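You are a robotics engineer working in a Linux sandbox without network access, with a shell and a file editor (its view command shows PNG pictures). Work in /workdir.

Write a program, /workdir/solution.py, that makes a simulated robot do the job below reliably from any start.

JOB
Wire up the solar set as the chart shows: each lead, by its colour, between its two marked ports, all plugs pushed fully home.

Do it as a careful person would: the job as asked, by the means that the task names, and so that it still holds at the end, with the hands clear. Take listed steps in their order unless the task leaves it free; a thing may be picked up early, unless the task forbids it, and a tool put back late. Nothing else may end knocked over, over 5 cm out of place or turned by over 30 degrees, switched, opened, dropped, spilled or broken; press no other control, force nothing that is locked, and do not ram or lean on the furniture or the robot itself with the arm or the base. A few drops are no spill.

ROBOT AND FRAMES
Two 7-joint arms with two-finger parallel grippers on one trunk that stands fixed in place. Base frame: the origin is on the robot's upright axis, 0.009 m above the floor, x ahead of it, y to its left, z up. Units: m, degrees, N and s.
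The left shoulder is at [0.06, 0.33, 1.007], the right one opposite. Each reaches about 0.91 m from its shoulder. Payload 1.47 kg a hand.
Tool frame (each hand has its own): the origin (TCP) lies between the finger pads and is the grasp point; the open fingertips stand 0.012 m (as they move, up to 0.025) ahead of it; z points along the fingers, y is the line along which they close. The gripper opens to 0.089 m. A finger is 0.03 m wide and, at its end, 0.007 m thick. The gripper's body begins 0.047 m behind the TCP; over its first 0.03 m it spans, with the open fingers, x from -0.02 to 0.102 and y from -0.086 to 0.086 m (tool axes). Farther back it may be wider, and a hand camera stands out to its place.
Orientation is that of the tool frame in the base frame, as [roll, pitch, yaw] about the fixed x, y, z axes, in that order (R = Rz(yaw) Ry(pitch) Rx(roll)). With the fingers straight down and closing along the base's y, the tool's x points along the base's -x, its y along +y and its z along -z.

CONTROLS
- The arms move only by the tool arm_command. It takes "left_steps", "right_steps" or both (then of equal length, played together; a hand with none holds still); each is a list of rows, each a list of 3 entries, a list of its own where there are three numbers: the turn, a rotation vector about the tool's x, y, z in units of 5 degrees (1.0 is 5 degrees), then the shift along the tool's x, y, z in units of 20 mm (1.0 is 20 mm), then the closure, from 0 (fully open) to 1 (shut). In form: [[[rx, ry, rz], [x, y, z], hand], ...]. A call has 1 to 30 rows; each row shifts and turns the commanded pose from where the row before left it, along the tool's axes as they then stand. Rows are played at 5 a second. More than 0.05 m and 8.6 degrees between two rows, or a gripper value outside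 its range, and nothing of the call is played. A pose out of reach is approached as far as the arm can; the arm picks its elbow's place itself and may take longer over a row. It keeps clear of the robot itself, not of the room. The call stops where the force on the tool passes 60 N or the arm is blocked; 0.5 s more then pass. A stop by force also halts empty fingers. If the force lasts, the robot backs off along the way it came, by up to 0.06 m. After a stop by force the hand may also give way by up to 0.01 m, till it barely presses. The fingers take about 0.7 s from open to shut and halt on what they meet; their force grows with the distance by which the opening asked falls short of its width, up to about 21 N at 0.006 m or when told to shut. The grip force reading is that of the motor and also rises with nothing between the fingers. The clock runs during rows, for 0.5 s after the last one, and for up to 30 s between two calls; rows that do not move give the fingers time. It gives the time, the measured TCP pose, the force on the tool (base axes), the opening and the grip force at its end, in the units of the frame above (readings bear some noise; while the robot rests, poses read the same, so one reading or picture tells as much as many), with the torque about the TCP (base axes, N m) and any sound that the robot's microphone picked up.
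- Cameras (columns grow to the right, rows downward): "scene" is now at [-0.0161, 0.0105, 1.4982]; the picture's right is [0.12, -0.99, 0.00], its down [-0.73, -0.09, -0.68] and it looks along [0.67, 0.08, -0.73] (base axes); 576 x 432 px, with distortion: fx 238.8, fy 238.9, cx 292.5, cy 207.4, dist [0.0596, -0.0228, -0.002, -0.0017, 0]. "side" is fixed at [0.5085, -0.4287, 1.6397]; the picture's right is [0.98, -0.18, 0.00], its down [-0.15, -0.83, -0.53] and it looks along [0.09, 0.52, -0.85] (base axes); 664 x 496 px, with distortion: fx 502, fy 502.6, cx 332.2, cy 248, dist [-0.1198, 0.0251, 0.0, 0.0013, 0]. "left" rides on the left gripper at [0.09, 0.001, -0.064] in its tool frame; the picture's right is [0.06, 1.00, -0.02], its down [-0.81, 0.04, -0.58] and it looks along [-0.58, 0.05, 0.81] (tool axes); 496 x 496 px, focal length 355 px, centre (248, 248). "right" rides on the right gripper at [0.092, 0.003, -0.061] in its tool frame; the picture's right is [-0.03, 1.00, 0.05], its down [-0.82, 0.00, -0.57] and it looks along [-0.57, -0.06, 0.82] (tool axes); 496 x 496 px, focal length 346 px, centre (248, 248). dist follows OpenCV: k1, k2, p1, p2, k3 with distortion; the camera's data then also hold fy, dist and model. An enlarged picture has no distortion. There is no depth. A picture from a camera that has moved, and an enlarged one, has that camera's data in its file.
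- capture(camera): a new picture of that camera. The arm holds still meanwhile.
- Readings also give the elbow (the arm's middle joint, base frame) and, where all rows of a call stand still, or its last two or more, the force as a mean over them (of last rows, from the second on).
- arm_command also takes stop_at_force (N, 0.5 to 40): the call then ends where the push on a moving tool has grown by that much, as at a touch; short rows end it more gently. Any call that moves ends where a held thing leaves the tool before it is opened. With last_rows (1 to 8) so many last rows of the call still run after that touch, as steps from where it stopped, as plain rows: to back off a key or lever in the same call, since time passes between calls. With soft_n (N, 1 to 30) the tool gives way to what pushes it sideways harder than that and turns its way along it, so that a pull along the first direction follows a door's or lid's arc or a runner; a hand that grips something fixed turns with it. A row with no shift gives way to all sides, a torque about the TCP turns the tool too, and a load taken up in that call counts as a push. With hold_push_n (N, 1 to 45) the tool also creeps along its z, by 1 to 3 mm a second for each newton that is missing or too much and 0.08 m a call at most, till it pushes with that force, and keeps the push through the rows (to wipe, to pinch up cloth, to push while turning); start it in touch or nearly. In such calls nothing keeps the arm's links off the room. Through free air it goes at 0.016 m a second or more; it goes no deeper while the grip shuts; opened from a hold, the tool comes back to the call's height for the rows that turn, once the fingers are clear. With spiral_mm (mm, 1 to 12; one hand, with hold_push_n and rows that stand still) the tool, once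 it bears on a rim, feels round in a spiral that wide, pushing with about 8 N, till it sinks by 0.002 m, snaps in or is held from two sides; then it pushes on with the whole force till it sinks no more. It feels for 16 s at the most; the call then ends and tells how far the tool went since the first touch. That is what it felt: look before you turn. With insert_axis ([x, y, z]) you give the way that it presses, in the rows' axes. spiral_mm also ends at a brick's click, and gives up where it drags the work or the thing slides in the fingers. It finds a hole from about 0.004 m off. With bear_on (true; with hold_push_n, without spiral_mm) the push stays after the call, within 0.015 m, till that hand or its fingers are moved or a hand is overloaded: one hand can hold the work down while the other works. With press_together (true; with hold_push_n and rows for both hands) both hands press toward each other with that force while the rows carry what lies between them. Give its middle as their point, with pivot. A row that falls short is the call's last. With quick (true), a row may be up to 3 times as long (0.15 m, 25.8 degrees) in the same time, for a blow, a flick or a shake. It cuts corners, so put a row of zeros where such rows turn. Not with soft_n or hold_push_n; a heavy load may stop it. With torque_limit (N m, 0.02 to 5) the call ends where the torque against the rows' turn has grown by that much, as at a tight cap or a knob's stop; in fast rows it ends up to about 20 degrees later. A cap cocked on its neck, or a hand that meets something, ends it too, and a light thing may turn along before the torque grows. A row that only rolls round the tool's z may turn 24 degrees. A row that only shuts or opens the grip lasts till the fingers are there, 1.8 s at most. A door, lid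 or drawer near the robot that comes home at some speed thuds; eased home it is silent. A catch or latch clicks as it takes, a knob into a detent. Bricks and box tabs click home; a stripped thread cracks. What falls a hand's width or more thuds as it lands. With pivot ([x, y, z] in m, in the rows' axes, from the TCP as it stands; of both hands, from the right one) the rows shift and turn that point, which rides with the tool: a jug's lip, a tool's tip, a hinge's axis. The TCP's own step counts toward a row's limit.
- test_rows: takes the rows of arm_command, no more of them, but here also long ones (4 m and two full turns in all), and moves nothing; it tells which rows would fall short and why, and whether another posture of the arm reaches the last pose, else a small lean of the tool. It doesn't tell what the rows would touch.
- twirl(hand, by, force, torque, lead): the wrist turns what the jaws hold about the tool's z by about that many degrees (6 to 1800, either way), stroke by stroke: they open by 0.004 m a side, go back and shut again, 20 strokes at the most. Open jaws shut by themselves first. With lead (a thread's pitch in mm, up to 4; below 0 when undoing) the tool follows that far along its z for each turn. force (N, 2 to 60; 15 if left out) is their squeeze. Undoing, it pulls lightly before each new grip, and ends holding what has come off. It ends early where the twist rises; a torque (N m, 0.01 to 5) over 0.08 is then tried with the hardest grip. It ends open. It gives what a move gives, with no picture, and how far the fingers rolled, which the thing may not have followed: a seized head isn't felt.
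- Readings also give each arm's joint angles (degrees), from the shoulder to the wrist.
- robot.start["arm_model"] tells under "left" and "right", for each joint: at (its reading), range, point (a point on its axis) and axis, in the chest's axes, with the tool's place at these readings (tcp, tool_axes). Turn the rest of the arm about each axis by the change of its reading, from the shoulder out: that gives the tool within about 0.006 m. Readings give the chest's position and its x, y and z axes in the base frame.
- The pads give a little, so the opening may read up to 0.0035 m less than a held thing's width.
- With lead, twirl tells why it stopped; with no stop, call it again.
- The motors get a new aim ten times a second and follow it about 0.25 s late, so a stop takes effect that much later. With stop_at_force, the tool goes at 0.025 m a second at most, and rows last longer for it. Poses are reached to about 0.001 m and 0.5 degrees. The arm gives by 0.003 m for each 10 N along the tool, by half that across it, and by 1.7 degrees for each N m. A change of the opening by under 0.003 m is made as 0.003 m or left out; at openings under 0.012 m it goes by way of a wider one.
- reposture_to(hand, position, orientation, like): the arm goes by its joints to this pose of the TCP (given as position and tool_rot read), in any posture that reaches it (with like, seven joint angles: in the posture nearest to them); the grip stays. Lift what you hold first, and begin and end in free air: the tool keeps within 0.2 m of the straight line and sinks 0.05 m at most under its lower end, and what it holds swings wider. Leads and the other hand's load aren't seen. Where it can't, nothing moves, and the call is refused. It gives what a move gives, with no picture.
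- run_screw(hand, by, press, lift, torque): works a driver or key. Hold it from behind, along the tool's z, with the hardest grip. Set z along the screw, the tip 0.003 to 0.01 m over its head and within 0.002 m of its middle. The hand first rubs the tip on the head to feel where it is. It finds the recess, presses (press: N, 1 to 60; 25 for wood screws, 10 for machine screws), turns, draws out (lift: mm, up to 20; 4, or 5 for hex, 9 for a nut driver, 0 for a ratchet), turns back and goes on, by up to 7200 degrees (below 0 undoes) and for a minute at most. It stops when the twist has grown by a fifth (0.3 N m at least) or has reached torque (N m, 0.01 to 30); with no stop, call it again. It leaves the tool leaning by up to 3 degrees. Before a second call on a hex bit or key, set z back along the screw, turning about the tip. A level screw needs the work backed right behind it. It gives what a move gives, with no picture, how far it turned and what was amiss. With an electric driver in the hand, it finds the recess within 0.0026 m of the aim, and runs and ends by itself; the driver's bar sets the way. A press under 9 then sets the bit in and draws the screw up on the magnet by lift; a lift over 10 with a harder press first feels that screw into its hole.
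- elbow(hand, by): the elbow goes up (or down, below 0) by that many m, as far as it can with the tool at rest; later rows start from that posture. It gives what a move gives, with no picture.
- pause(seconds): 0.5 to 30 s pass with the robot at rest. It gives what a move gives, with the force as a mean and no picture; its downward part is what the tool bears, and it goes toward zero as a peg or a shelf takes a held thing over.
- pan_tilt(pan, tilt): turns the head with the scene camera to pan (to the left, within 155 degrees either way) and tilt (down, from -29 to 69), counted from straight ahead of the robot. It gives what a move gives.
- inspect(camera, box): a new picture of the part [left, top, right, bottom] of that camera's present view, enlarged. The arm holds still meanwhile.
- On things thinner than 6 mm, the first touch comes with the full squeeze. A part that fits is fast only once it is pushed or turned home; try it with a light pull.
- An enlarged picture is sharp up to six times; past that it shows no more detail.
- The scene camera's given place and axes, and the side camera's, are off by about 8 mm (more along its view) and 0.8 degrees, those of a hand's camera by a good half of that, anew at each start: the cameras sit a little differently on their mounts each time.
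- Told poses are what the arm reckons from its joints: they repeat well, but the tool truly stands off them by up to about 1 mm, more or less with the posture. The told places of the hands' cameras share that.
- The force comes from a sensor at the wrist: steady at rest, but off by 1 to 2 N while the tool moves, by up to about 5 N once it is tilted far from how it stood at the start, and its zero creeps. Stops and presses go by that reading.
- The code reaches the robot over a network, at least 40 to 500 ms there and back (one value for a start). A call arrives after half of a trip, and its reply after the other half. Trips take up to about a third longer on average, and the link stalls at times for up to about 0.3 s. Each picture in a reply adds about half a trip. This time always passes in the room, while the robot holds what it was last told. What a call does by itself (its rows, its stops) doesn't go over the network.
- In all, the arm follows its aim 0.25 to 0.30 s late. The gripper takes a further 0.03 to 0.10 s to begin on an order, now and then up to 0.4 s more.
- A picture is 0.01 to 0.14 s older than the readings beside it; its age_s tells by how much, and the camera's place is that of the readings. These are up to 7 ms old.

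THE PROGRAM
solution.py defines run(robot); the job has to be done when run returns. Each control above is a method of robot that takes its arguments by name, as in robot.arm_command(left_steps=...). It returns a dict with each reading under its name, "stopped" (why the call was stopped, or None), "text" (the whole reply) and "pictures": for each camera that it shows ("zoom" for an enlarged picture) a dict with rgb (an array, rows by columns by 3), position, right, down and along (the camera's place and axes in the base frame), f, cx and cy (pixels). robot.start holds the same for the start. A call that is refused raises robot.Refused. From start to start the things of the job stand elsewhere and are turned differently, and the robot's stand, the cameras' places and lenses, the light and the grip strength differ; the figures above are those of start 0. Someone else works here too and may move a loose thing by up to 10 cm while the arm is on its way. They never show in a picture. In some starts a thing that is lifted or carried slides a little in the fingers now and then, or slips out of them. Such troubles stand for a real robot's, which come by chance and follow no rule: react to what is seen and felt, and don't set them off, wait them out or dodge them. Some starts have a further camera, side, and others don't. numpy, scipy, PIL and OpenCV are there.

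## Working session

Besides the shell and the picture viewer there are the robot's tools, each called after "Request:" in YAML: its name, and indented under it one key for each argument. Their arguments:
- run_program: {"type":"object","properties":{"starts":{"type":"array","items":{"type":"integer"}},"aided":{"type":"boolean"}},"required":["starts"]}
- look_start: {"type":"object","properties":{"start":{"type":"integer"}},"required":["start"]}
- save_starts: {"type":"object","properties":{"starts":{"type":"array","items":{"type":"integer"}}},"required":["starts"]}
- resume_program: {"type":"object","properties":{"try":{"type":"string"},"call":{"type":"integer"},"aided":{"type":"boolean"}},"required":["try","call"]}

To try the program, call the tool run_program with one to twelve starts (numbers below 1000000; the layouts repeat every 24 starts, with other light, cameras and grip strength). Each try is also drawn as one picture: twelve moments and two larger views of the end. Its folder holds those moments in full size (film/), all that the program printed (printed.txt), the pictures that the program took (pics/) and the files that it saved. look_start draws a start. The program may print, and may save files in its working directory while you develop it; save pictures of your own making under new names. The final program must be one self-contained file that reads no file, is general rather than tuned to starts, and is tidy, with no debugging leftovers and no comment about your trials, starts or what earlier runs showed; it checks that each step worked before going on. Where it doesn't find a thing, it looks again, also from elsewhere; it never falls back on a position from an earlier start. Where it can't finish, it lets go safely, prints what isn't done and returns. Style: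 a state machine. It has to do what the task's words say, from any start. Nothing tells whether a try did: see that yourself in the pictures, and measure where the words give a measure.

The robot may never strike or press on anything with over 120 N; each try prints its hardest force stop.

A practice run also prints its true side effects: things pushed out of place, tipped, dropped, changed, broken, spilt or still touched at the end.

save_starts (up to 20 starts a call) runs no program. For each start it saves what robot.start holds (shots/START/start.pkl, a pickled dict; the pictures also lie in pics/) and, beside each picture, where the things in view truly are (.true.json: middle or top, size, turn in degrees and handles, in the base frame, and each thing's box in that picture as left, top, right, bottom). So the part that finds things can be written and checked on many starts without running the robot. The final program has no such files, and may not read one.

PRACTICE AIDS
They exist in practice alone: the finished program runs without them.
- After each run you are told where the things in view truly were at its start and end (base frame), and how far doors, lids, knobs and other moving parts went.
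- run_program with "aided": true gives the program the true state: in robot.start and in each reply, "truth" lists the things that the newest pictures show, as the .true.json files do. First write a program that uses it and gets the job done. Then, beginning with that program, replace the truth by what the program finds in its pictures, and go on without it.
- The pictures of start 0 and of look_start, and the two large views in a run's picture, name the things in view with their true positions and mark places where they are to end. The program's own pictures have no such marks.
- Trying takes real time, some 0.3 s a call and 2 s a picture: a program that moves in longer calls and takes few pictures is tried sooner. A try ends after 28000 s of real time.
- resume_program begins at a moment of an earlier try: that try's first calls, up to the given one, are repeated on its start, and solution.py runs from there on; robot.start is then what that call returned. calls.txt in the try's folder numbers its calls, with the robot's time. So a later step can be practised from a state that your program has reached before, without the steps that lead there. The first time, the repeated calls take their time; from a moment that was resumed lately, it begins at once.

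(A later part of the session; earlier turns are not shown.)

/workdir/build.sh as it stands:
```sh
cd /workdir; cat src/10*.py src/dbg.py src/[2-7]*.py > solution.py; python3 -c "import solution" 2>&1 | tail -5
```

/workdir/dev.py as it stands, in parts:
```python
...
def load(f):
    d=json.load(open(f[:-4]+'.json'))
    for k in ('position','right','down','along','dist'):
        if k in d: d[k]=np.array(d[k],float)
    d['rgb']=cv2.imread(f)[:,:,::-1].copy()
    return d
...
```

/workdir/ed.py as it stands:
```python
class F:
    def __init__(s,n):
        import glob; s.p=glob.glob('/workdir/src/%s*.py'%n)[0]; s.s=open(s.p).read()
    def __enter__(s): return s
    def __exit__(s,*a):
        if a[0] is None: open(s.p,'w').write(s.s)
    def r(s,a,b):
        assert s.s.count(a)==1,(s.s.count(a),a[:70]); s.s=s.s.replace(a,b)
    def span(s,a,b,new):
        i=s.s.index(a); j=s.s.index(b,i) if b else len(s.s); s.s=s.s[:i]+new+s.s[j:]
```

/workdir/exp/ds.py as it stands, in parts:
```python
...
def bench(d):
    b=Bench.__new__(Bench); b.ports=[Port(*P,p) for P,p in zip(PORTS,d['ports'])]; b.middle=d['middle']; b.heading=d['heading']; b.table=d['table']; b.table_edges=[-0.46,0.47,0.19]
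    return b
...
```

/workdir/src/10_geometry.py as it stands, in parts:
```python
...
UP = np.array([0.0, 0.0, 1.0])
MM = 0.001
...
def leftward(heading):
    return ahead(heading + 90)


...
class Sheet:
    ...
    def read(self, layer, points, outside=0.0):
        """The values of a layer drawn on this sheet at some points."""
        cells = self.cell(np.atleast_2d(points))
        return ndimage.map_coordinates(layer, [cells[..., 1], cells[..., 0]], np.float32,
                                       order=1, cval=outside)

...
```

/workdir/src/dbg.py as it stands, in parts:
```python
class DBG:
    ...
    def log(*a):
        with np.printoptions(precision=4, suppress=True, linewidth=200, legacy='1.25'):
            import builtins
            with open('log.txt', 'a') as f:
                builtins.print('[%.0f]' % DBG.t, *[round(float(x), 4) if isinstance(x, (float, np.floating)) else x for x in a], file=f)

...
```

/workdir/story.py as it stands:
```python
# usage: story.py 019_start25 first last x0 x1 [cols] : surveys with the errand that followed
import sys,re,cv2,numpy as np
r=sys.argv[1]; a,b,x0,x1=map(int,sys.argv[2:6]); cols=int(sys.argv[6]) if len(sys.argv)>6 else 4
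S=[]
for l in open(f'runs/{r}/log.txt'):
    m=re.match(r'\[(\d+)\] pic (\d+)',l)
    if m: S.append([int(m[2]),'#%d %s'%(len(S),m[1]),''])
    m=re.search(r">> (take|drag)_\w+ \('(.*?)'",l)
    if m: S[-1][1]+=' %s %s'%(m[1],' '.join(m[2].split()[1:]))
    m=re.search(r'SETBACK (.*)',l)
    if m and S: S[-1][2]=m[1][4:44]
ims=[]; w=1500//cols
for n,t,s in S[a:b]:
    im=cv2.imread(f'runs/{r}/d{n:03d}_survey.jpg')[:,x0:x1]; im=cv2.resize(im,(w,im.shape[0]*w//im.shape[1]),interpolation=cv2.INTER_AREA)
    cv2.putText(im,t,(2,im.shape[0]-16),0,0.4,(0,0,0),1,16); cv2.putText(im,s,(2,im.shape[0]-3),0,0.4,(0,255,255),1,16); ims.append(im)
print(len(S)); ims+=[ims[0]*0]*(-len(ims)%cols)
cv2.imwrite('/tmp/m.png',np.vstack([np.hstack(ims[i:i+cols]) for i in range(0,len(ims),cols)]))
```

Request:
run_program:
  starts: [44,49,55,57,60,63]

```text
start 44: the program ran to its end; ended at 1759 s after 1165 calls; force stops 0; side effects: none; picture: runs/031_start44/film.png
truly, at the start (base frame, m): yellow lead middle [0.577, 0.388, 0.747]; yellow plug middle [0.588, 0.532, 0.749], turned -4.0 degrees; yellow plug middle [0.565, 0.255, 0.75], turned -169.0 degrees; red lead middle [0.618, 0.421, 0.744]; red plug middle [0.668, 0.548, 0.747], turned -23.0 degrees; red plug middle [0.644, 0.287, 0.747], turned -154.0 degrees; blue lead middle [0.624, 0.052, 0.744]; blue plug middle [0.602, 0.315, 0.747], turned 44.0 degrees; blue plug middle [0.703, -0.208, 0.747], turned -148.0 degrees; green lead middle [0.568, -0.019, 0.744]; green plug middle [0.576, 0.169, 0.747], turned -44.0 degrees; green plug middle [0.573, -0.218, 0.747], turned 167.0 degrees; black lead middle [0.684, 0.007, 0.745]; black plug middle [0.635, 0.141, 0.746], turned 56.0 degrees; black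 plug middle [0.722, -0.137, 0.746], turned -166.0 degrees
truly, at the end (base frame, m): yellow lead middle [0.62, 0.467, 0.771]; yellow plug middle [0.683, 0.54, 0.781], turned -179.0 degrees; yellow plug middle [0.693, 0.4, 0.781], turned -85.0 degrees; red lead middle [0.625, 0.276, 0.775]; red plug middle [0.698, 0.34, 0.781], turned -84.0 degrees; red plug middle [0.706, 0.249, 0.78], turned -86.0 degrees; blue lead middle [0.624, -0.014, 0.756]; blue plug middle [0.71, 0.197, 0.781], turned -85.0 degrees; blue plug middle [0.742, -0.213, 0.781], turned -86.0 degrees; green lead middle [0.638, 0.008, 0.768]; green plug middle [0.714, 0.145, 0.781], turned -85.0 degrees; green plug middle [0.734, -0.103, 0.781], turned -86.0 degrees; black lead middle [0.643, 0.044, 0.769]; black plug middle [0.718, 0.093, 0.781], turned -84.0 degrees; black plug middle [0.722, -0.004, 0.782], turned -84.0 degrees

start 49: the program ran to its end; ended at 1632 s after 1453 calls; force stops 0; side effects: none; picture: runs/031_start49/film.png
truly, at the start (base frame, m): yellow lead middle [0.609, 0.243, 0.751]; yellow plug middle [0.612, 0.385, 0.754], turned -18.0 degrees; yellow plug middle [0.643, 0.102, 0.754], turned -161.0 degrees; red lead middle [0.667, 0.136, 0.751]; red plug middle [0.716, 0.268, 0.754], turned -32.0 degrees; red plug middle [0.653, -0.002, 0.754], turned -164.0 degrees; blue lead middle [0.624, -0.083, 0.75]; blue plug middle [0.556, 0.194, 0.754], turned 14.0 degrees; blue plug middle [0.69, -0.361, 0.754], turned -167.0 degrees; green lead middle [0.613, -0.205, 0.752]; green plug middle [0.642, -0.012, 0.754], turned 11.0 degrees; green plug middle [0.6, -0.397, 0.754], turned -167.0 degrees; black lead middle [0.621, -0.28, 0.751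]; black plug middle [0.665, -0.143, 0.753], turned -27.0 degrees; black plug middle [0.645, -0.417, 0.752], turned -157.0 degrees
truly, at the end (base frame, m): yellow lead middle [0.626, 0.258, 0.777]; yellow plug middle [0.695, 0.322, 0.786], turned -89.0 degrees; yellow plug middle [0.696, 0.18, 0.786], turned -89.0 degrees; red lead middle [0.625, 0.085, 0.77]; red plug middle [0.697, 0.123, 0.786], turned -89.0 degrees; red plug middle [0.7, 0.026, 0.785], turned -88.0 degrees; blue lead middle [0.602, -0.228, 0.762]; blue plug middle [0.701, -0.024, 0.785], turned -88.0 degrees; blue plug middle [0.707, -0.433, 0.785], turned -88.0 degrees; green lead middle [0.62, -0.2, 0.766]; green plug middle [0.702, -0.073, 0.786], turned -88.0 degrees; green plug middle [0.705, -0.323, 0.786], turned -90.0 degrees; black lead middle [0.623, -0.175, 0.775]; black plug middle [0.703, -0.122, 0.786], turned -90.0 degrees; black plug middle [0.7, -0.223, 0.787], turned -88.0 degrees

start 55: the program ran to its end; ended at 1313 s after 1151 calls; force stops 0; side effects: none; picture: runs/031_start55/film.png
truly, at the start (base frame, m): yellow lead middle [0.676, 0.2, 0.749]; yellow plug middle [0.684, 0.336, 0.751], turned -30.0 degrees; yellow plug middle [0.662, 0.072, 0.751], turned 132.0 degrees; red lead middle [0.645, 0.322, 0.748]; red plug middle [0.638, 0.467, 0.751], turned 3.0 degrees; red plug middle [0.652, 0.176, 0.751], turned -177.0 degrees; blue lead middle [0.559, 0.031, 0.748]; blue plug middle [0.612, 0.309, 0.751], turned -14.0 degrees; blue plug middle [0.524, -0.249, 0.751], turned -175.0 degrees; green lead middle [0.612, -0.129, 0.748]; green plug middle [0.636, 0.046, 0.751], turned -61.0 degrees; green plug middle [0.589, -0.325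, 0.751], turned 169.0 degrees; black lead middle [0.623, -0.242, 0.75]; black plug middle [0.681, -0.109, 0.75], turned -39.0 degrees; black plug middle [0.628, -0.384, 0.75], turned -165.0 degrees
truly, at the end (base frame, m): yellow lead middle [0.633, 0.314, 0.778]; yellow plug middle [0.691, 0.411, 0.784], turned -87.0 degrees; yellow plug middle [0.69, 0.27, 0.783], turned -88.0 degrees; red lead middle [0.616, 0.171, 0.772]; red plug middle [0.691, 0.213, 0.783], turned -89.0 degrees; red plug middle [0.694, 0.116, 0.784], turned -89.0 degrees; blue lead middle [0.593, -0.139, 0.76]; blue plug middle [0.694, 0.066, 0.783], turned -89.0 degrees; blue plug middle [0.697, -0.343, 0.783], turned -90.0 degrees; green lead middle [0.611, -0.117, 0.766]; green plug middle [0.694, 0.016, 0.783], turned -89.0 degrees; green plug middle [0.696, -0.234, 0.784], turned -89.0 degrees; black lead middle [0.617, -0.087, 0.768]; black plug middle [0.695, -0.033, 0.783], turned -90.0 degrees; black plug middle [0.694, -0.134, 0.782], turned -87.0 degrees

start 57: the program ran to its end; ended at 1758 s after 1239 calls; force stops 0; side effects: none; picture: runs/031_start57/film.png
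truly, at the start (base frame, m): yellow lead middle [0.71, 0.274, 0.74]; yellow plug middle [0.708, 0.41, 0.742], turned 29.0 degrees; yellow plug middle [0.68, 0.134, 0.742], turned 176.0 degrees; red lead middle [0.606, 0.29, 0.74]; red plug middle [0.67, 0.413, 0.742], turned -38.0 degrees; red plug middle [0.619, 0.157, 0.742], turned -150.0 degrees; blue lead middle [0.559, 0.048, 0.739]; blue plug middle [0.554, 0.304, 0.742], turned -36.0 degrees; blue plug middle [0.562, -0.222, 0.742], turned 174.0 degrees; green lead middle [0.608, -0.203, 0.739]; green plug middle [0.646, -0.009, 0.742], turned -11.0 degrees; green plug middle [0.63, -0.392, 0.742], turned -154.0 degrees; black lead middle [0.705, -0.082, 0.739]; black plug middle [0.648, 0.046, 0.741], turned 44.0 degrees; black plug middle [0.685, -0.223, 0.741], turned 153.0 degrees
truly, at the end (base frame, m): yellow lead middle [0.641, 0.365, 0.762]; yellow plug middle [0.712, 0.433, 0.774], turned -89.0 degrees; yellow plug middle [0.71, 0.291, 0.774], turned -90.0 degrees; red lead middle [0.635, 0.189, 0.763]; red plug middle [0.71, 0.235, 0.774], turned -90.0 degrees; red plug middle [0.713, 0.135, 0.774], turned -89.0 degrees; blue lead middle [0.61, -0.117, 0.751]; blue plug middle [0.713, 0.087, 0.774], turned -90.0 degrees; blue plug middle [0.713, -0.322, 0.774], turned -91.0 degrees; green lead middle [0.628, -0.088, 0.76]; green plug middle [0.713, 0.039, 0.774], turned -90.0 degrees; green plug middle [0.713, -0.212, 0.774], turned -90.0 degrees; black lead middle [0.633, -0.067, 0.759]; black plug middle [0.713, -0.01, 0.773], turned -90.0 degrees; black plug middle [0.708, -0.112, 0.775], turned -90.0 degrees

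start 60: the program ran to its end; ended at 1612 s after 1342 calls; force stops 0; side effects: none; picture: runs/031_start60/film.png
truly, at the start (base frame, m): yellow lead middle [0.624, 0.077, 0.743]; yellow plug middle [0.645, 0.216, 0.745], turned 3.0 degrees; yellow plug middle [0.613, -0.066, 0.745], turned 178.0 degrees; red lead middle [0.662, 0.075, 0.743]; red plug middle [0.71, 0.213, 0.745], turned -16.0 degrees; red plug middle [0.627, -0.067, 0.745], turned 172.0 degrees; blue lead middle [0.598, -0.109, 0.742]; blue plug middle [0.566, 0.175, 0.745], turned 8.0 degrees; blue plug middle [0.613, -0.395, 0.745], turned -177.0 degrees; green lead middle [0.586, -0.359, 0.742]; green plug middle [0.599, -0.16, 0.745], turned -6.0 degrees; green plug middle [0.527, -0.547, 0.745], turned 145.0 degrees; black lead middle [0.632, -0.399, 0.742]; black plug middle [0.655, -0.251, 0.744], turned -9.0 degrees; black plug middle [0.609, -0.548, 0.744], turned 171.0 degrees
truly, at the end (base frame, m): yellow lead middle [0.657, 0.147, 0.768]; yellow plug middle [0.737, 0.2, 0.778], turned -97.0 degrees; yellow plug middle [0.717, 0.062, 0.779], turned -99.0 degrees; red lead middle [0.623, -0.037, 0.771]; red plug middle [0.708, 0.003, 0.779], turned -70.0 degrees; red plug middle [0.693, -0.089, 0.779], turned -81.0 degrees; blue lead middle [0.556, -0.326, 0.754]; blue plug middle [0.687, -0.14, 0.779], turned -98.0 degrees; blue plug middle [0.627, -0.546, 0.778], turned -98.0 degrees; green lead middle [0.576, -0.301, 0.763]; green plug middle [0.68, -0.191, 0.778], turned -98.0 degrees; green plug middle [0.641, -0.436, 0.778], turned -101.0 degrees; black lead middle [0.585, -0.282, 0.763]; black plug middle [0.672, -0.241, 0.778], turned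 -99.0 degrees; black plug middle [0.654, -0.338, 0.78], turned -98.0 degrees

start 63: the program ran to its end; ended at 1239 s after 1006 calls; force stops 0; side effects: none; picture: runs/031_start63/film.png
truly, at the start (base frame, m): yellow lead middle [0.466, 0.473, 0.736]; yellow plug middle [0.508, 0.583, 0.738], turned -28.0 degrees; yellow plug middle [0.503, 0.346, 0.738], turned -156.0 degrees; red lead middle [0.591, 0.497, 0.737]; red plug middle [0.515, 0.616, 0.738], turned 39.0 degrees; red plug middle [0.634, 0.365, 0.738], turned -170.0 degrees; blue lead middle [0.598, 0.264, 0.735]; blue plug middle [0.609, 0.548, 0.738], turned -3.0 degrees; blue plug middle [0.569, -0.015, 0.738], turned 149.0 degrees; green lead middle [0.611, 0.045, 0.736]; green plug middle [0.597, 0.244, 0.738], turned 8.0 degrees; green plug middle [0.617, -0.155, 0.738], turned -179.0 degrees; black lead middle [0.688, 0.036, 0.735]; black plug middle [0.643, 0.174, 0.737], turned 20.0 degrees; black plug middle [0.675, -0.107, 0.737], turned 156.0 degrees
truly, at the end (base frame, m): yellow lead middle [0.547, 0.51, 0.764]; yellow plug middle [0.605, 0.593, 0.77], turned -75.0 degrees; yellow plug middle [0.631, 0.454, 0.769], turned -78.0 degrees; red lead middle [0.578, 0.343, 0.761]; red plug middle [0.643, 0.4, 0.77], turned -79.0 degrees; red plug middle [0.665, 0.303, 0.77], turned -80.0 degrees; blue lead middle [0.621, 0.039, 0.746]; blue plug middle [0.675, 0.256, 0.77], turned -79.0 degrees; blue plug middle [0.756, -0.145, 0.77], turned -79.0 degrees; green lead middle [0.626, 0.066, 0.758]; green plug middle [0.685, 0.208, 0.77], turned -78.0 degrees; green plug middle [0.734, -0.038, 0.77], turned -79.0 degrees; black lead middle [0.627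, 0.088, 0.757]; black plug middle [0.694, 0.161, 0.77], turned -79.0 degrees; black plug middle [0.708, 0.059, 0.772], turned -78.0 degrees
```

```bash
cd /workdir && python3 tale.py 031 | cut -c1-700; cat runs/031*/printed.txt; grep -h -e WRIST -e edges runs/031*/log.txt | cut -c1-100 | head -20; for r in runs/031*; do grep -h aside $r/log.txt | awk '{printf "%s%.1f/%.1f/%.1f ",substr($3,5,1),$4,$5,$6}'; echo; done
```

```text
44: 0drad.bla 1dusb.bla 2Tcha 3Trad 4Tusb!room 5dusb.bla 6Tusb 7Tlan 8Tlam 9Tfan2 10Tfan!room 11Tbat 12Tfan!room 13Tout!width 14Tsol 15Tout 16Tfan!room 17dfan.P 18Tfan!room 19dfan.P!along {heard: pop} 21Tcha 22Tfan!width 23Tfan rim4!into 24Tfan rim {m}
49: 0dfan2.blu 1dbat.red 2Tcha 3Tbat 4Tout 5Tsol!room 6Trad 7Tusb!room 8Tsol!room 9dsol.yel 10Tusb!room 11Tsol!room 12dsol.yel 13Tsol 14Tusb!room 15dusb.bla 16Tusb 17Tlan rim4!sit 18Tlam 19Tlan!room 20dlan.gre 21Tlan rim5!sit 22Tlan 23Tfan2 rim4!into 24Tfan rim2 25Tfan2 rim5!sit 26Tfan2
55: 0dsol.P 1Tsol rim2 2Tcha 3Tbat!room 4Tout rim2 5Tbat!along 6Tbat!room 7Tusb 8Trad!room 9Tbat!room 10dbat.red 11Tbat rim2 12Trad!room 13drad.bla 14Trad!room 15drad.P^ 16Trad 17Tlam rim2 18Tlan rim4!into 19Tlan rim 20Tfan2 rim2 21Tfan
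57: 0dsol.yel {m} 1dout.yel 2dusb.P 3drad.bla 4Tbat rim4!into 5Tout 6Tsol rim2 7Tcha rim4!into 8Tcha rim 9Tbat rim5!into 10Trad 11Tusb 12Tlan 13Tlam 14Tfan2 15Tfan 16Tbat!room 17dbat.red 18Tbat
60: 0dusb.bla 1drad.bla 2Trad rim3 3Tusb 4Tlan 5Tcha!room 6dcha.red 7Tcha 8Tout 9Tlam 10Tfan2!room 11dfan2.gre!along 12Tfan 13dfan2.P 14dfan2.blu 15dfan2.blu 16Tfan2 17Tsol!room 18dsol.P^!along 19Tbat!room 20dbat.P^ 21Tbat!room 22Tsol!room 23dsol.red!along 24dsol.red!along 25dbat.yel!along 26dsol.yel 27Tbat!room 28Tsol!room 29dbat.red 30Tbat!room 31dbat.red 32Tbat 33Tsol!width 34Tsol
63: 0dusb.P 1dfan.blu 2dcha.red 3dfan2.P 4dfan2.P 5Tsol 6Tout!sit 7Tout 8Trad 9Tusb 10Tlan 11Tlam!room 12Tbat 13Tcha 14Tlam!room 15dlam.P^ 16Tlam 17Tfan2 18Tfan!room 19dfan.blu 20Tfan
[153] edges -0.474 0.488 0.196
[101] edges -0.474 0.49 0.198
[855] WRIST 0.0468 [  10.   71.   12.   24. -148.  -69.  105.]
[857] WRIST 0.0401 [   7.   65.    9.   52. -137.  -53.   88.]
[112] edges -0.476 0.49 0.198
[145] edges -0.474 0.49 0.196
[104] edges -0.476 0.49 0.196
[111] edges -0.476 0.49 0.198
d0.3/0.7/1.4 c0.4/0.2/1.8 a-0.0/0.0/2.7 d0.4/-0.5/0.3 d-0.3/1.3/1.7 d0.4/-0.5/0.5 d0.3/0.9/2.2 d0.2/0.7/2.0 d-0.2/2.7/2.0 d-0.1/2.6/2.2 d0.5/0.7/0.7 d0.3/1.4/1.9 
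d-0.3/0.4/0.3 d0.2/-0.8/0.1 d0.1/-0.9/0.1 c-0.3/-1.0/-0.3 d0.6/-0.6/0.2 a1.1/-2.8/-0.3 d-0.2/-0.6/-0.3 d1.3/-1.4/0.6 d-0.2/3.3/0.4 d-0.5/-0.8/-0.4 d-1.0/2.2/-0.5 d-0.6/-0.6/-0.3 d-1.2/1.8/-0.6 d-0.5/-0.4/-0.5 
d0.1/-0.2/-0.3 d-0.4/-0.7/-0.7 d0.1/2.3/-0.4 a-0.0/-0.9/0.3 d0.3/1.6/0.2 c0.0/-0.3/-0.3 d-0.2/-0.4/-0.3 d0.1/-0.1/0.3 d-0.1/-0.1/-0.2 d0.0/-0.7/0.0 d-0.3/0.4/-0.3 
d0.4/-0.2/0.9 d0.4/-3.5/0.8 d-0.1/0.0/1.2 d-0.1/0.6/0.4 d0.1/0.2/-0.1 d0.3/-2.7/1.2 c0.1/0.9/-0.7 a0.3/0.0/0.6 d0.0/0.5/-0.1 d0.2/0.3/-0.1 d0.1/-0.3/-0.1 d0.0/0.1/0.4 d-0.2/1.3/-0.7 
c0.0/0.0/-1.5 a0.2/1.0/-0.2 d-0.1/0.4/-1.2 d0.1/0.2/-0.4 d-0.1/-0.7/-0.5 d0.2/1.7/-0.5 d0.0/0.4/-0.5 d-0.1/-0.1/-0.7 d0.1/0.0/-0.4 d-0.2/-1.1/-0.8 
d-0.1/-0.1/-0.6 d-0.1/-0.6/-0.4 c0.1/0.4/-0.2 a-0.1/0.8/0.0 d-0.2/1.3/-0.5 d0.1/-0.1/-0.0 d0.0/0.2/-1.1 d-0.0/0.7/0.3 d0.0/-0.9/-0.1 d-0.1/-0.5/0.0 
```

```bash
cd /workdir && sed -e 's/(\(-\?[0-9]*\),\(-\?[0-9]*\))//g; s/N / /g' runs/031_start55/steps.txt | cut -c1-110 | head -26;  sed -e 's/(\(-\?[0-9]*\),\(-\?[0-9]*\))//g; s/N / /g' runs/031_start49/steps.txt | cut -c1-110 | head -19; sed -e 's/(\(-\?[0-9]*\),\(-\?[0-9]*\))//g; s/N / /g' runs/031_start57/steps.txt | cut -c1-110 | head -16
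```

```text
[194] CONSOL d: 8.0/7 8.0/12N
[204] CONSOL d: 8.8/7 8.8/12N
[214] CONSOL d: 7.6/7 7.1/12 5.0/10 4.5/13 2.1/14 0.4/18N*
[279] BATCHA d: 7.4/3 7.1/7 5.8/9 4.9/12 4.0/14 1.5/14N*
[353] PANOUT d: 7.0/4 6.8/9 6.7/13N
[361] PANOUT d: 8.1/7 8.0/11N
[371] PANOUT d: 6.8/2 5.3/5 4.9/8 4.2/10 3.3/14 2.2/17 0.1/18N*
[494] BATUSB a: 6.6/4 6.4/7 5.3/9 4.8/12 3.1/12 0.2/12N*
[624] CONBAT d: 7.6/4 7.5/8 7.6/12N
[635] CONBAT d: 8.7/7 8.6/11N
[645] CONBAT d: 7.3/6 7.3/9 5.2/9 4.5/12 3.3/13 0.4/14N*
[807] RADPOW c: 5.1/6 4.3/7 3.2/10 2.9/12 2.6/15 0.9/18 -2.6/17N*
[866] BATLAM d: 7.1/4 7.1/8 7.0/12N
[876] BATLAM d: 9.0/6 8.9/10 8.8/13N
[885] BATLAM d: 7.2/3 6.6/6 5.7/9 5.1/11 4.5/14 4.0/19 3.5/23 0.4/22 -1.1/23N*
[949] LANPOW d: 7.5/5 7.5/9 7.4/13N
[958] LANPOW d: 9.0/7 8.9/12N
[968] LANPOW d: 8.2/7 8.1/11N
[978] LANPOW d: 8.8/9 8.8/13 8.5/17 8.4/19 8.3/23 8.2/28N
[1041] LANPOW d: 8.7/7 8.6/11N
[1050] LANPOW d: 6.8/3 6.0/6 5.3/7 4.6/10 3.8/12 1.3/13 -0.6/16N*
[1109] FANPOW d: 7.9/8 7.8/11N
[1119] FANPOW d: 9.0/9 8.9/13N
[1129] FANPOW d: 7.2/6 7.2/9 5.5/9 4.6/12 2.4/14 0.3/14N*
[1191] BATFA d: 6.7/4 5.9/7 5.4/9 4.6/12 2.4/14 -0.0/14N*

[219] BATCHA d: 7.5/8 7.5/8 5.1/9 4.2/12 2.6/11 -0.2/11N*
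[275] CONBAT d: 7.4/4 7.2/8 5.6/9 4.7/12 2.6/13 -0.1/14N*
[327] PANOUT d: 7.0/3 6.4/5 5.0/7 4.6/9 4.0/12 1.7/12 -0.4/12N*
[426] RADPOW c: 6.8/7 6.3/10 4.7/12 3.3/11 1.1/11N*
[608] CONSOL d: 6.7/3 6.3/6 5.2/8 4.6/10 2.4/12 0.3/12N*
[713] BATUSB a: 7.8/4 6.8/8 6.2/10 5.0/12 3.7/12 2.0/12N*
[774] LANPOW d: 8.4/10 8.3/14N
[782] LANPOW d: 9.3/10 9.2/14N
[790] LANPOW d: 7.2/5 7.1/10N
[800] LANPOW d: 9.2/6 9.1/11 8.9/17 8.6/20 8.0/25 6.7/25 -0.5/19 -1.6/25 -2.6/32 -2.7/38 -2.7/45N
[890] BATLAM d: 7.8/6 7.8/9 5.6/9 4.1/13 1.3/12N*
[990] LANPOW d: 8.2/6 8.3/10 8.2/14N
[1001] LANPOW d: 7.7/5 7.6/9 7.7/14N
[1012] LANPOW d: 8.3/6 8.4/9 8.1/14N
[1024] LANPOW d: 8.3/6 8.5/9 8.4/14N
[1035] LANPOW d: 8.2/6 8.3/10 8.2/14 8.0/19 7.8/23 7.2/25 -0.1/18 -0.4/26 -3.2/26N
[1141] LANPOW d: 9.4/10 9.4/13 9.2/17 8.5/21 8.1/25 -2.1/12N*
[1199] FANPOW d: 8.8/7 8.7/11N

[381] CONBAT d: 7.2/5 7.1/10 7.0/12N
[394] CONBAT d: 8.3/9 8.3/12N
[405] CONBAT d: 7.5/4 7.4/10 7.5/14N
[418] CONBAT d: 8.5/7 8.5/12 8.5/16 8.1/21 8.0/26N
[493] PANOUT d: 7.6/4 6.2/7 5.4/10 5.0/12 1.7/12N*
[568] CONSOL d: 7.2/4 7.1/7 7.0/12N
[581] CONSOL d: 8.7/7 8.6/12N
[594] CONSOL d: 6.9/3 5.9/5 5.0/8 3.6/10 1.8/10 0.2/11N*
[675] BATCHA d: 8.1/6 8.0/11N
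[688] BATCHA d: 8.2/5 8.1/9 8.1/13N
[699] BATCHA d: 7.9/5 7.6/9 7.8/13N
[713] BATCHA d: 8.3/7 8.4/10 8.4/15 8.3/21 8.2/26N
[795] BATCHA d: 7.1/5 7.0/10 7.1/14N
[806] BATCHA d: 6.8/4 5.1/5 4.3/7 2.8/8 1.4/8 0.0/10N*
[874] CONBAT d: 8.1/6 7.9/10 8.1/14N
```

```bash
cd /workdir && python3 - <<E
import pickle,numpy as np,re
T={44:(781,782,747),49:(785.7,787,754),55:(783.3,782,751),57:(774,775,742),60:(778.4,780,745),63:(769.9,772,738)}
for n,(a,b,c) in T.items():
    d=pickle.load(open(f'runs/031_start{n}/ports.pkl','rb'))
    z=np.array([p[2][2] for p in d['ports']])*1000; t=np.full(10,a,float); t[7]=b
    tt=np.median([float(m) for m in re.findall(r'touch \S+ (\S+)',open(f'runs/031_start{n}/log.txt').read())])*1000
    print(n,(z-t).round(1),'lying plug over touch %.1f'%(c-tt))
E
grep RADPOW runs/031_start60/steps.txt | cut -c1-200; grep -h -e ' a:' -e ' c:' runs/031*/steps.txt | sed -e 's/N(/(/g' | cut -c1-120
```

```text
44 [-0.1  0.6  0.3 -0.2  0.6  0.5  0.8  2.   0.1  0.2] lying plug over touch 5.7
49 [ 1.   0.7  0.6  0.4  0.5  0.4  0.4  0.7 -1.1 -0.5] lying plug over touch 5.7
55 [ 0.1 -0.   0.2  0.2  0.5  0.4  0.2  0.  -0.1  0.2] lying plug over touch 5.4
57 [ 0.7  0.6  2.6 -0.  -0.1  0.5  0.2  1.1  0.8  0.2] lying plug over touch 5.2
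60 [ 0.3  0.4  0.3  0.5  0.5  0.5  0.4  0.5 -0.6  0.3] lying plug over touch 5.3
63 [-0.1  0.1  0.1 -0.2  0.3 -0.2 -0.1  0.4  0.4 -0.5] lying plug over touch 5.3
[238] RADPOW c: 6.1/6N(0,0) 6.1/9N(0,-1) 6.1/13N(0,-1)
[249] RADPOW c: 6.0/6N(0,0) 5.9/10N(0,-0) 6.0/13N(0,-1)
[261] RADPOW c: 6.6/6N(0,0) 6.5/10N(0,-0) 6.6/13N(1,-1)
[272] RADPOW c: 5.1/5N(0,0) 4.8/8N(-0,-0) 4.1/10N(-0,-0) 1.6/9N(-0,-1) 0.1/10N(-0,-0)*
[393] RADPOW c: 4.5/3(0,0) 3.5/6(-0,-0) 0.7/5(0,-1)*
[524] BATUSB a: 6.2/2(0,0) 5.0/4(0,-0) 3.4/5(0,-0) 1.8/5(0,0) 0.1/5(0,0)*
[426] RADPOW c: 6.8/7(0,0) 6.3/10(0,-1) 4.7/12(-0,-1) 3.3/11(-0,-2) 1.1/11(-1,-1)*
[713] BATUSB a: 7.8/4(0,0) 6.8/8(0,-0) 6.2/10(1,-1) 5.0/12(0,-1) 3.7/12(0,-1) 2.0/12(1,-1)*
[494] BATUSB a: 6.6/4(0,0) 6.4/7(-0,0) 5.3/9(-0,0) 4.8/12(0,-0) 3.1/12(1,-1) 0.2/12(1,-0)*
[807] RADPOW c: 5.1/6(0,0) 4.3/7(0,-1) 3.2/10(-0,-2) 2.9/12(0,-3) 2.6/15(-0,-4) 0.9/18(0,-4) -2.6/17(0,-3)*
[1013] RADPOW c: 5.1/3(0,0) 4.6/6(-0,0) 3.8/9(-0,0) 2.9/11(-1,-0) 0.1/10(-1,-0)*
[1079] BATUSB a: 6.6/4(0,0) 5.8/5(-0,0) 4.9/8(-0,-1) 3.6/10(0,-1) 1.1/9(0,-1)*
[238] RADPOW c: 6.1/6(0,0) 6.1/9(0,-1) 6.1/13(0,-1)
[249] RADPOW c: 6.0/6(0,0) 5.9/10(0,-0) 6.0/13(0,-1)
[261] RADPOW c: 6.6/6(0,0) 6.5/10(0,-0) 6.6/13(1,-1)
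[272] RADPOW c: 5.1/5(0,0) 4.8/8(-0,-0) 4.1/10(-0,-0) 1.6/9(-0,-1) 0.1/10(-0,-0)*
[328] BATUSB a: 6.3/4(0,0) 5.4/6(0,-0) 4.7/8(0,-1) 3.5/10(1,-2) 3.4/10(0,-2) 0.2/8(0,-1)*
[535] RADPOW c: 4.4/4(0,0) 2.7/5(-0,0) 1.3/5(0,0)*
[593] BATUSB a: 6.1/3(0,0) 5.2/5(0,-0) 3.3/7(0,-0) 2.3/6(0,-0) 0.2/7(0,0)*
```

```bash
cd /workdir && python3 - <<'E'
from ed import F
with F('70') as f:
    f.span("# Each push on the rim","\n\n@dataclass",'''# Each push on the rim lifts the tip between the fingers a little.
AIMS = [[(0, 0, 12), (0, 1.0, 10), (0, -2.8, 10), (0, 1.4, 10), (0, -5.4, 10)],
        [(0, 0, 16), (1.6, -0.8, 10), (-1.6, -1.4, 10), (0, -3.6, 10), (0, -0.8, 24)],
        [(0, 0, 32), (0, -4, 20)]]
''')
    f.r("(leftward(bench.heading) * left + UP * up) * MM)","(leftward(bench.heading) * left + UP * (up + DROOP[port.kind])) * MM)")
    f.r("# For each new grip","DROOP = {'round': 1.0, 'usb_a': 0.1, 'usb_c': 0.0}     # mm by which the tip of a held plug hangs low\n# For each new grip")
E
sh build.sh; grep -h MSG runs/031*/log.txt | cut -c1-220; python3 story.py 031_start60 5 35 60 560 6
```

```text
[1231] MSG left ['heard: pop'] [0.5574 0.2569 0.8722] [-1.1  0.   1.2] 0.0348
[1715] MSG left ['left hand out of reach, approached as far as the arm can: row 9 (row 9: the arm is stretched; short by 0.014 m and 0.0 degrees)'] [ 0.61   -0.0836  0.9331] [-0.5 -1.   1.1] 0.0889
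[188] MSG left ['left hand out of reach, approached as far as the arm can: row 9 (row 9: the arm is stretched; short by 0.016 m and 0.0 degrees)'] [0.5969 0.1953 0.9701] [ 0.1 -0.4  0.3] 0.0196
37
```

View /tmp/m.png

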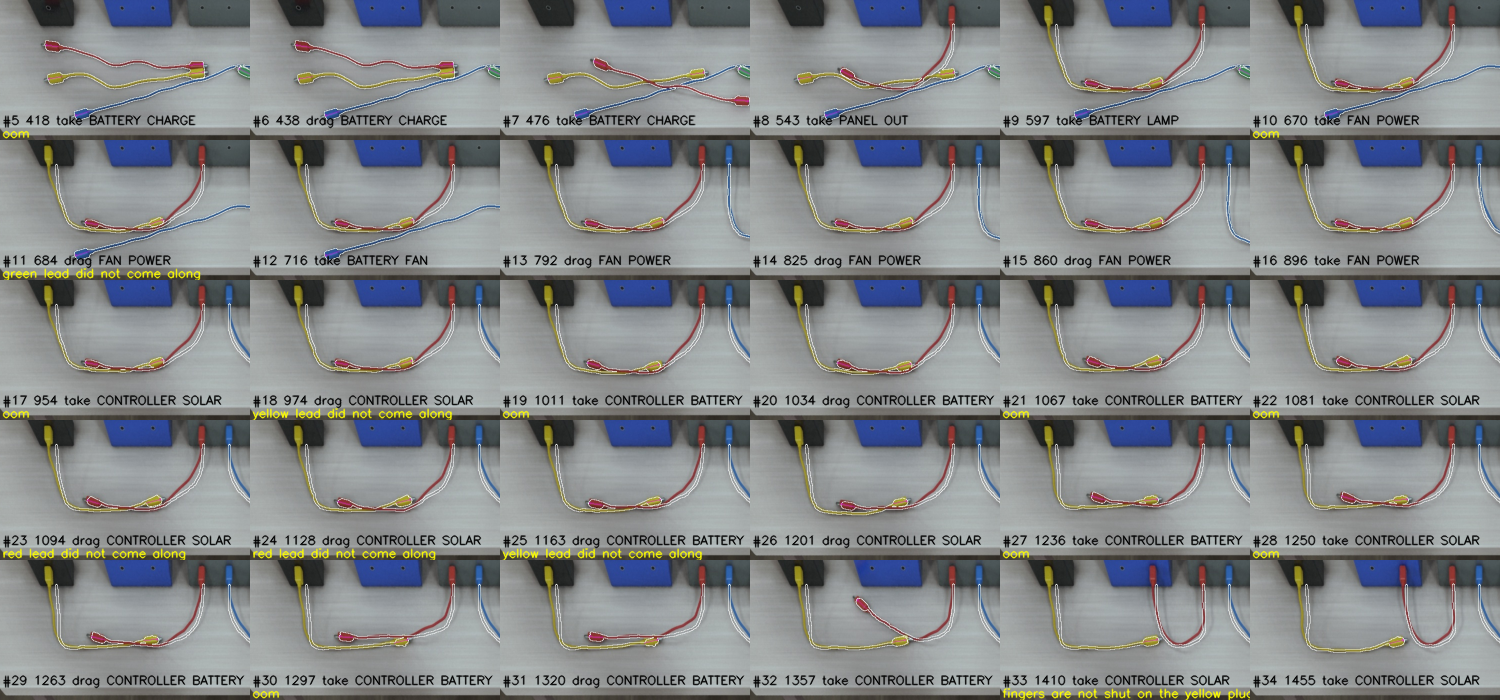

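```bash
cd /workdir && grep -h -B4 'come along' runs/031*/log.txt | grep -v -e SETBACK -e '>>' -e touch -e '^--' | cut -c1-190
```

```text
[1195] drag blue True False [0.1133 0.1167 0.006 ] [0.0833 0.1364 0.006 ] turn 0 skew -20 tilt 40 crowd 0
[1213] drag width 0.0128 [-1.   0.   1.9]
[1216] STOP {'stop_at_force': 7} [0.5941 0.2503 0.7877] [0.8 0.3 1.2] stopped in row 3 (left hand): the force on the tool changed by as much
[415] hold 0.3 0.0125 -0.5252 2
[415] width 0.0125 0.0129 0.0268 1.0 [ 0.2 -0.1  0.2] 0.0 0.0 False
[423] STOP {'stop_at_force': 8} [0.6345 0.2357 0.8265] [ 2.   3.6 -1.3] stopped in row 14 (left hand): the force on the tool changed by as muc
[692] drag green False False [-0.2408  0.0987  0.0248] [-0.259   0.1453  0.0248] turn 0 skew 0 tilt 20 crowd 0
[702] drag width 0.0027 [0.  0.1 0.1]
[705] STOP {'stop_at_force': 7} [ 0.5597 -0.4059  0.7843] [ 2.1 -0.4 -0.5] stopped in row 2 (right hand): the force on the tool changed by as muc
[981] drag yellow True True [0.1801 0.1174 0.006 ] [0.1801 0.1565 0.006 ] turn 0 skew 0 tilt 0 crowd 142
[998] drag width 0.0129 [ 0.1 -0.4 -0.4]
[1000] STOP {'stop_at_force': 7} [0.5959 0.021  0.7804] [ 0.3 -0.4 -0.2] stopped in row 2 (left hand): the force on the tool changed by as much
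[1103] drag red False False [0.1221 0.1038 0.021 ] [0.1215 0.1538 0.021 ] turn 0 skew 0 tilt 20 crowd 0
[1114] drag width 0.0023 [ 0.9 -1.2  0.2]
[1117] STOP {'stop_at_force': 7} [ 0.6117 -0.0438  0.7837] [ 3.4 -2.4 -1. ] stopped in row 2 (left hand): the force on the tool changed by as much
[1137] drag red False False [0.1457 0.1205 0.0135] [0.1406 0.1551 0.0135] turn 0 skew 0 tilt 20 crowd 0
[1148] drag width 0.0027 [ 0.9 -1.  -0.1]
[1151] STOP {'stop_at_force': 7} [ 0.5942 -0.0202  0.7836] [ 4.  -3.1 -0.9] stopped in row 2 (left hand): the force on the tool changed by as much
[1174] drag yellow False False [0.345  0.1253 0.0135] [0.3456 0.1603 0.0135] turn 0 skew 0 tilt 20 crowd 0
[1186] drag width 0.0027 [ 0.4 -0.3  0.6]
[1188] STOP {'stop_at_force': 7} [0.6147 0.1922 0.7872] [ 2.8 -0.2  0.3] stopped in row 3 (left hand): the force on the tool changed by as much
```

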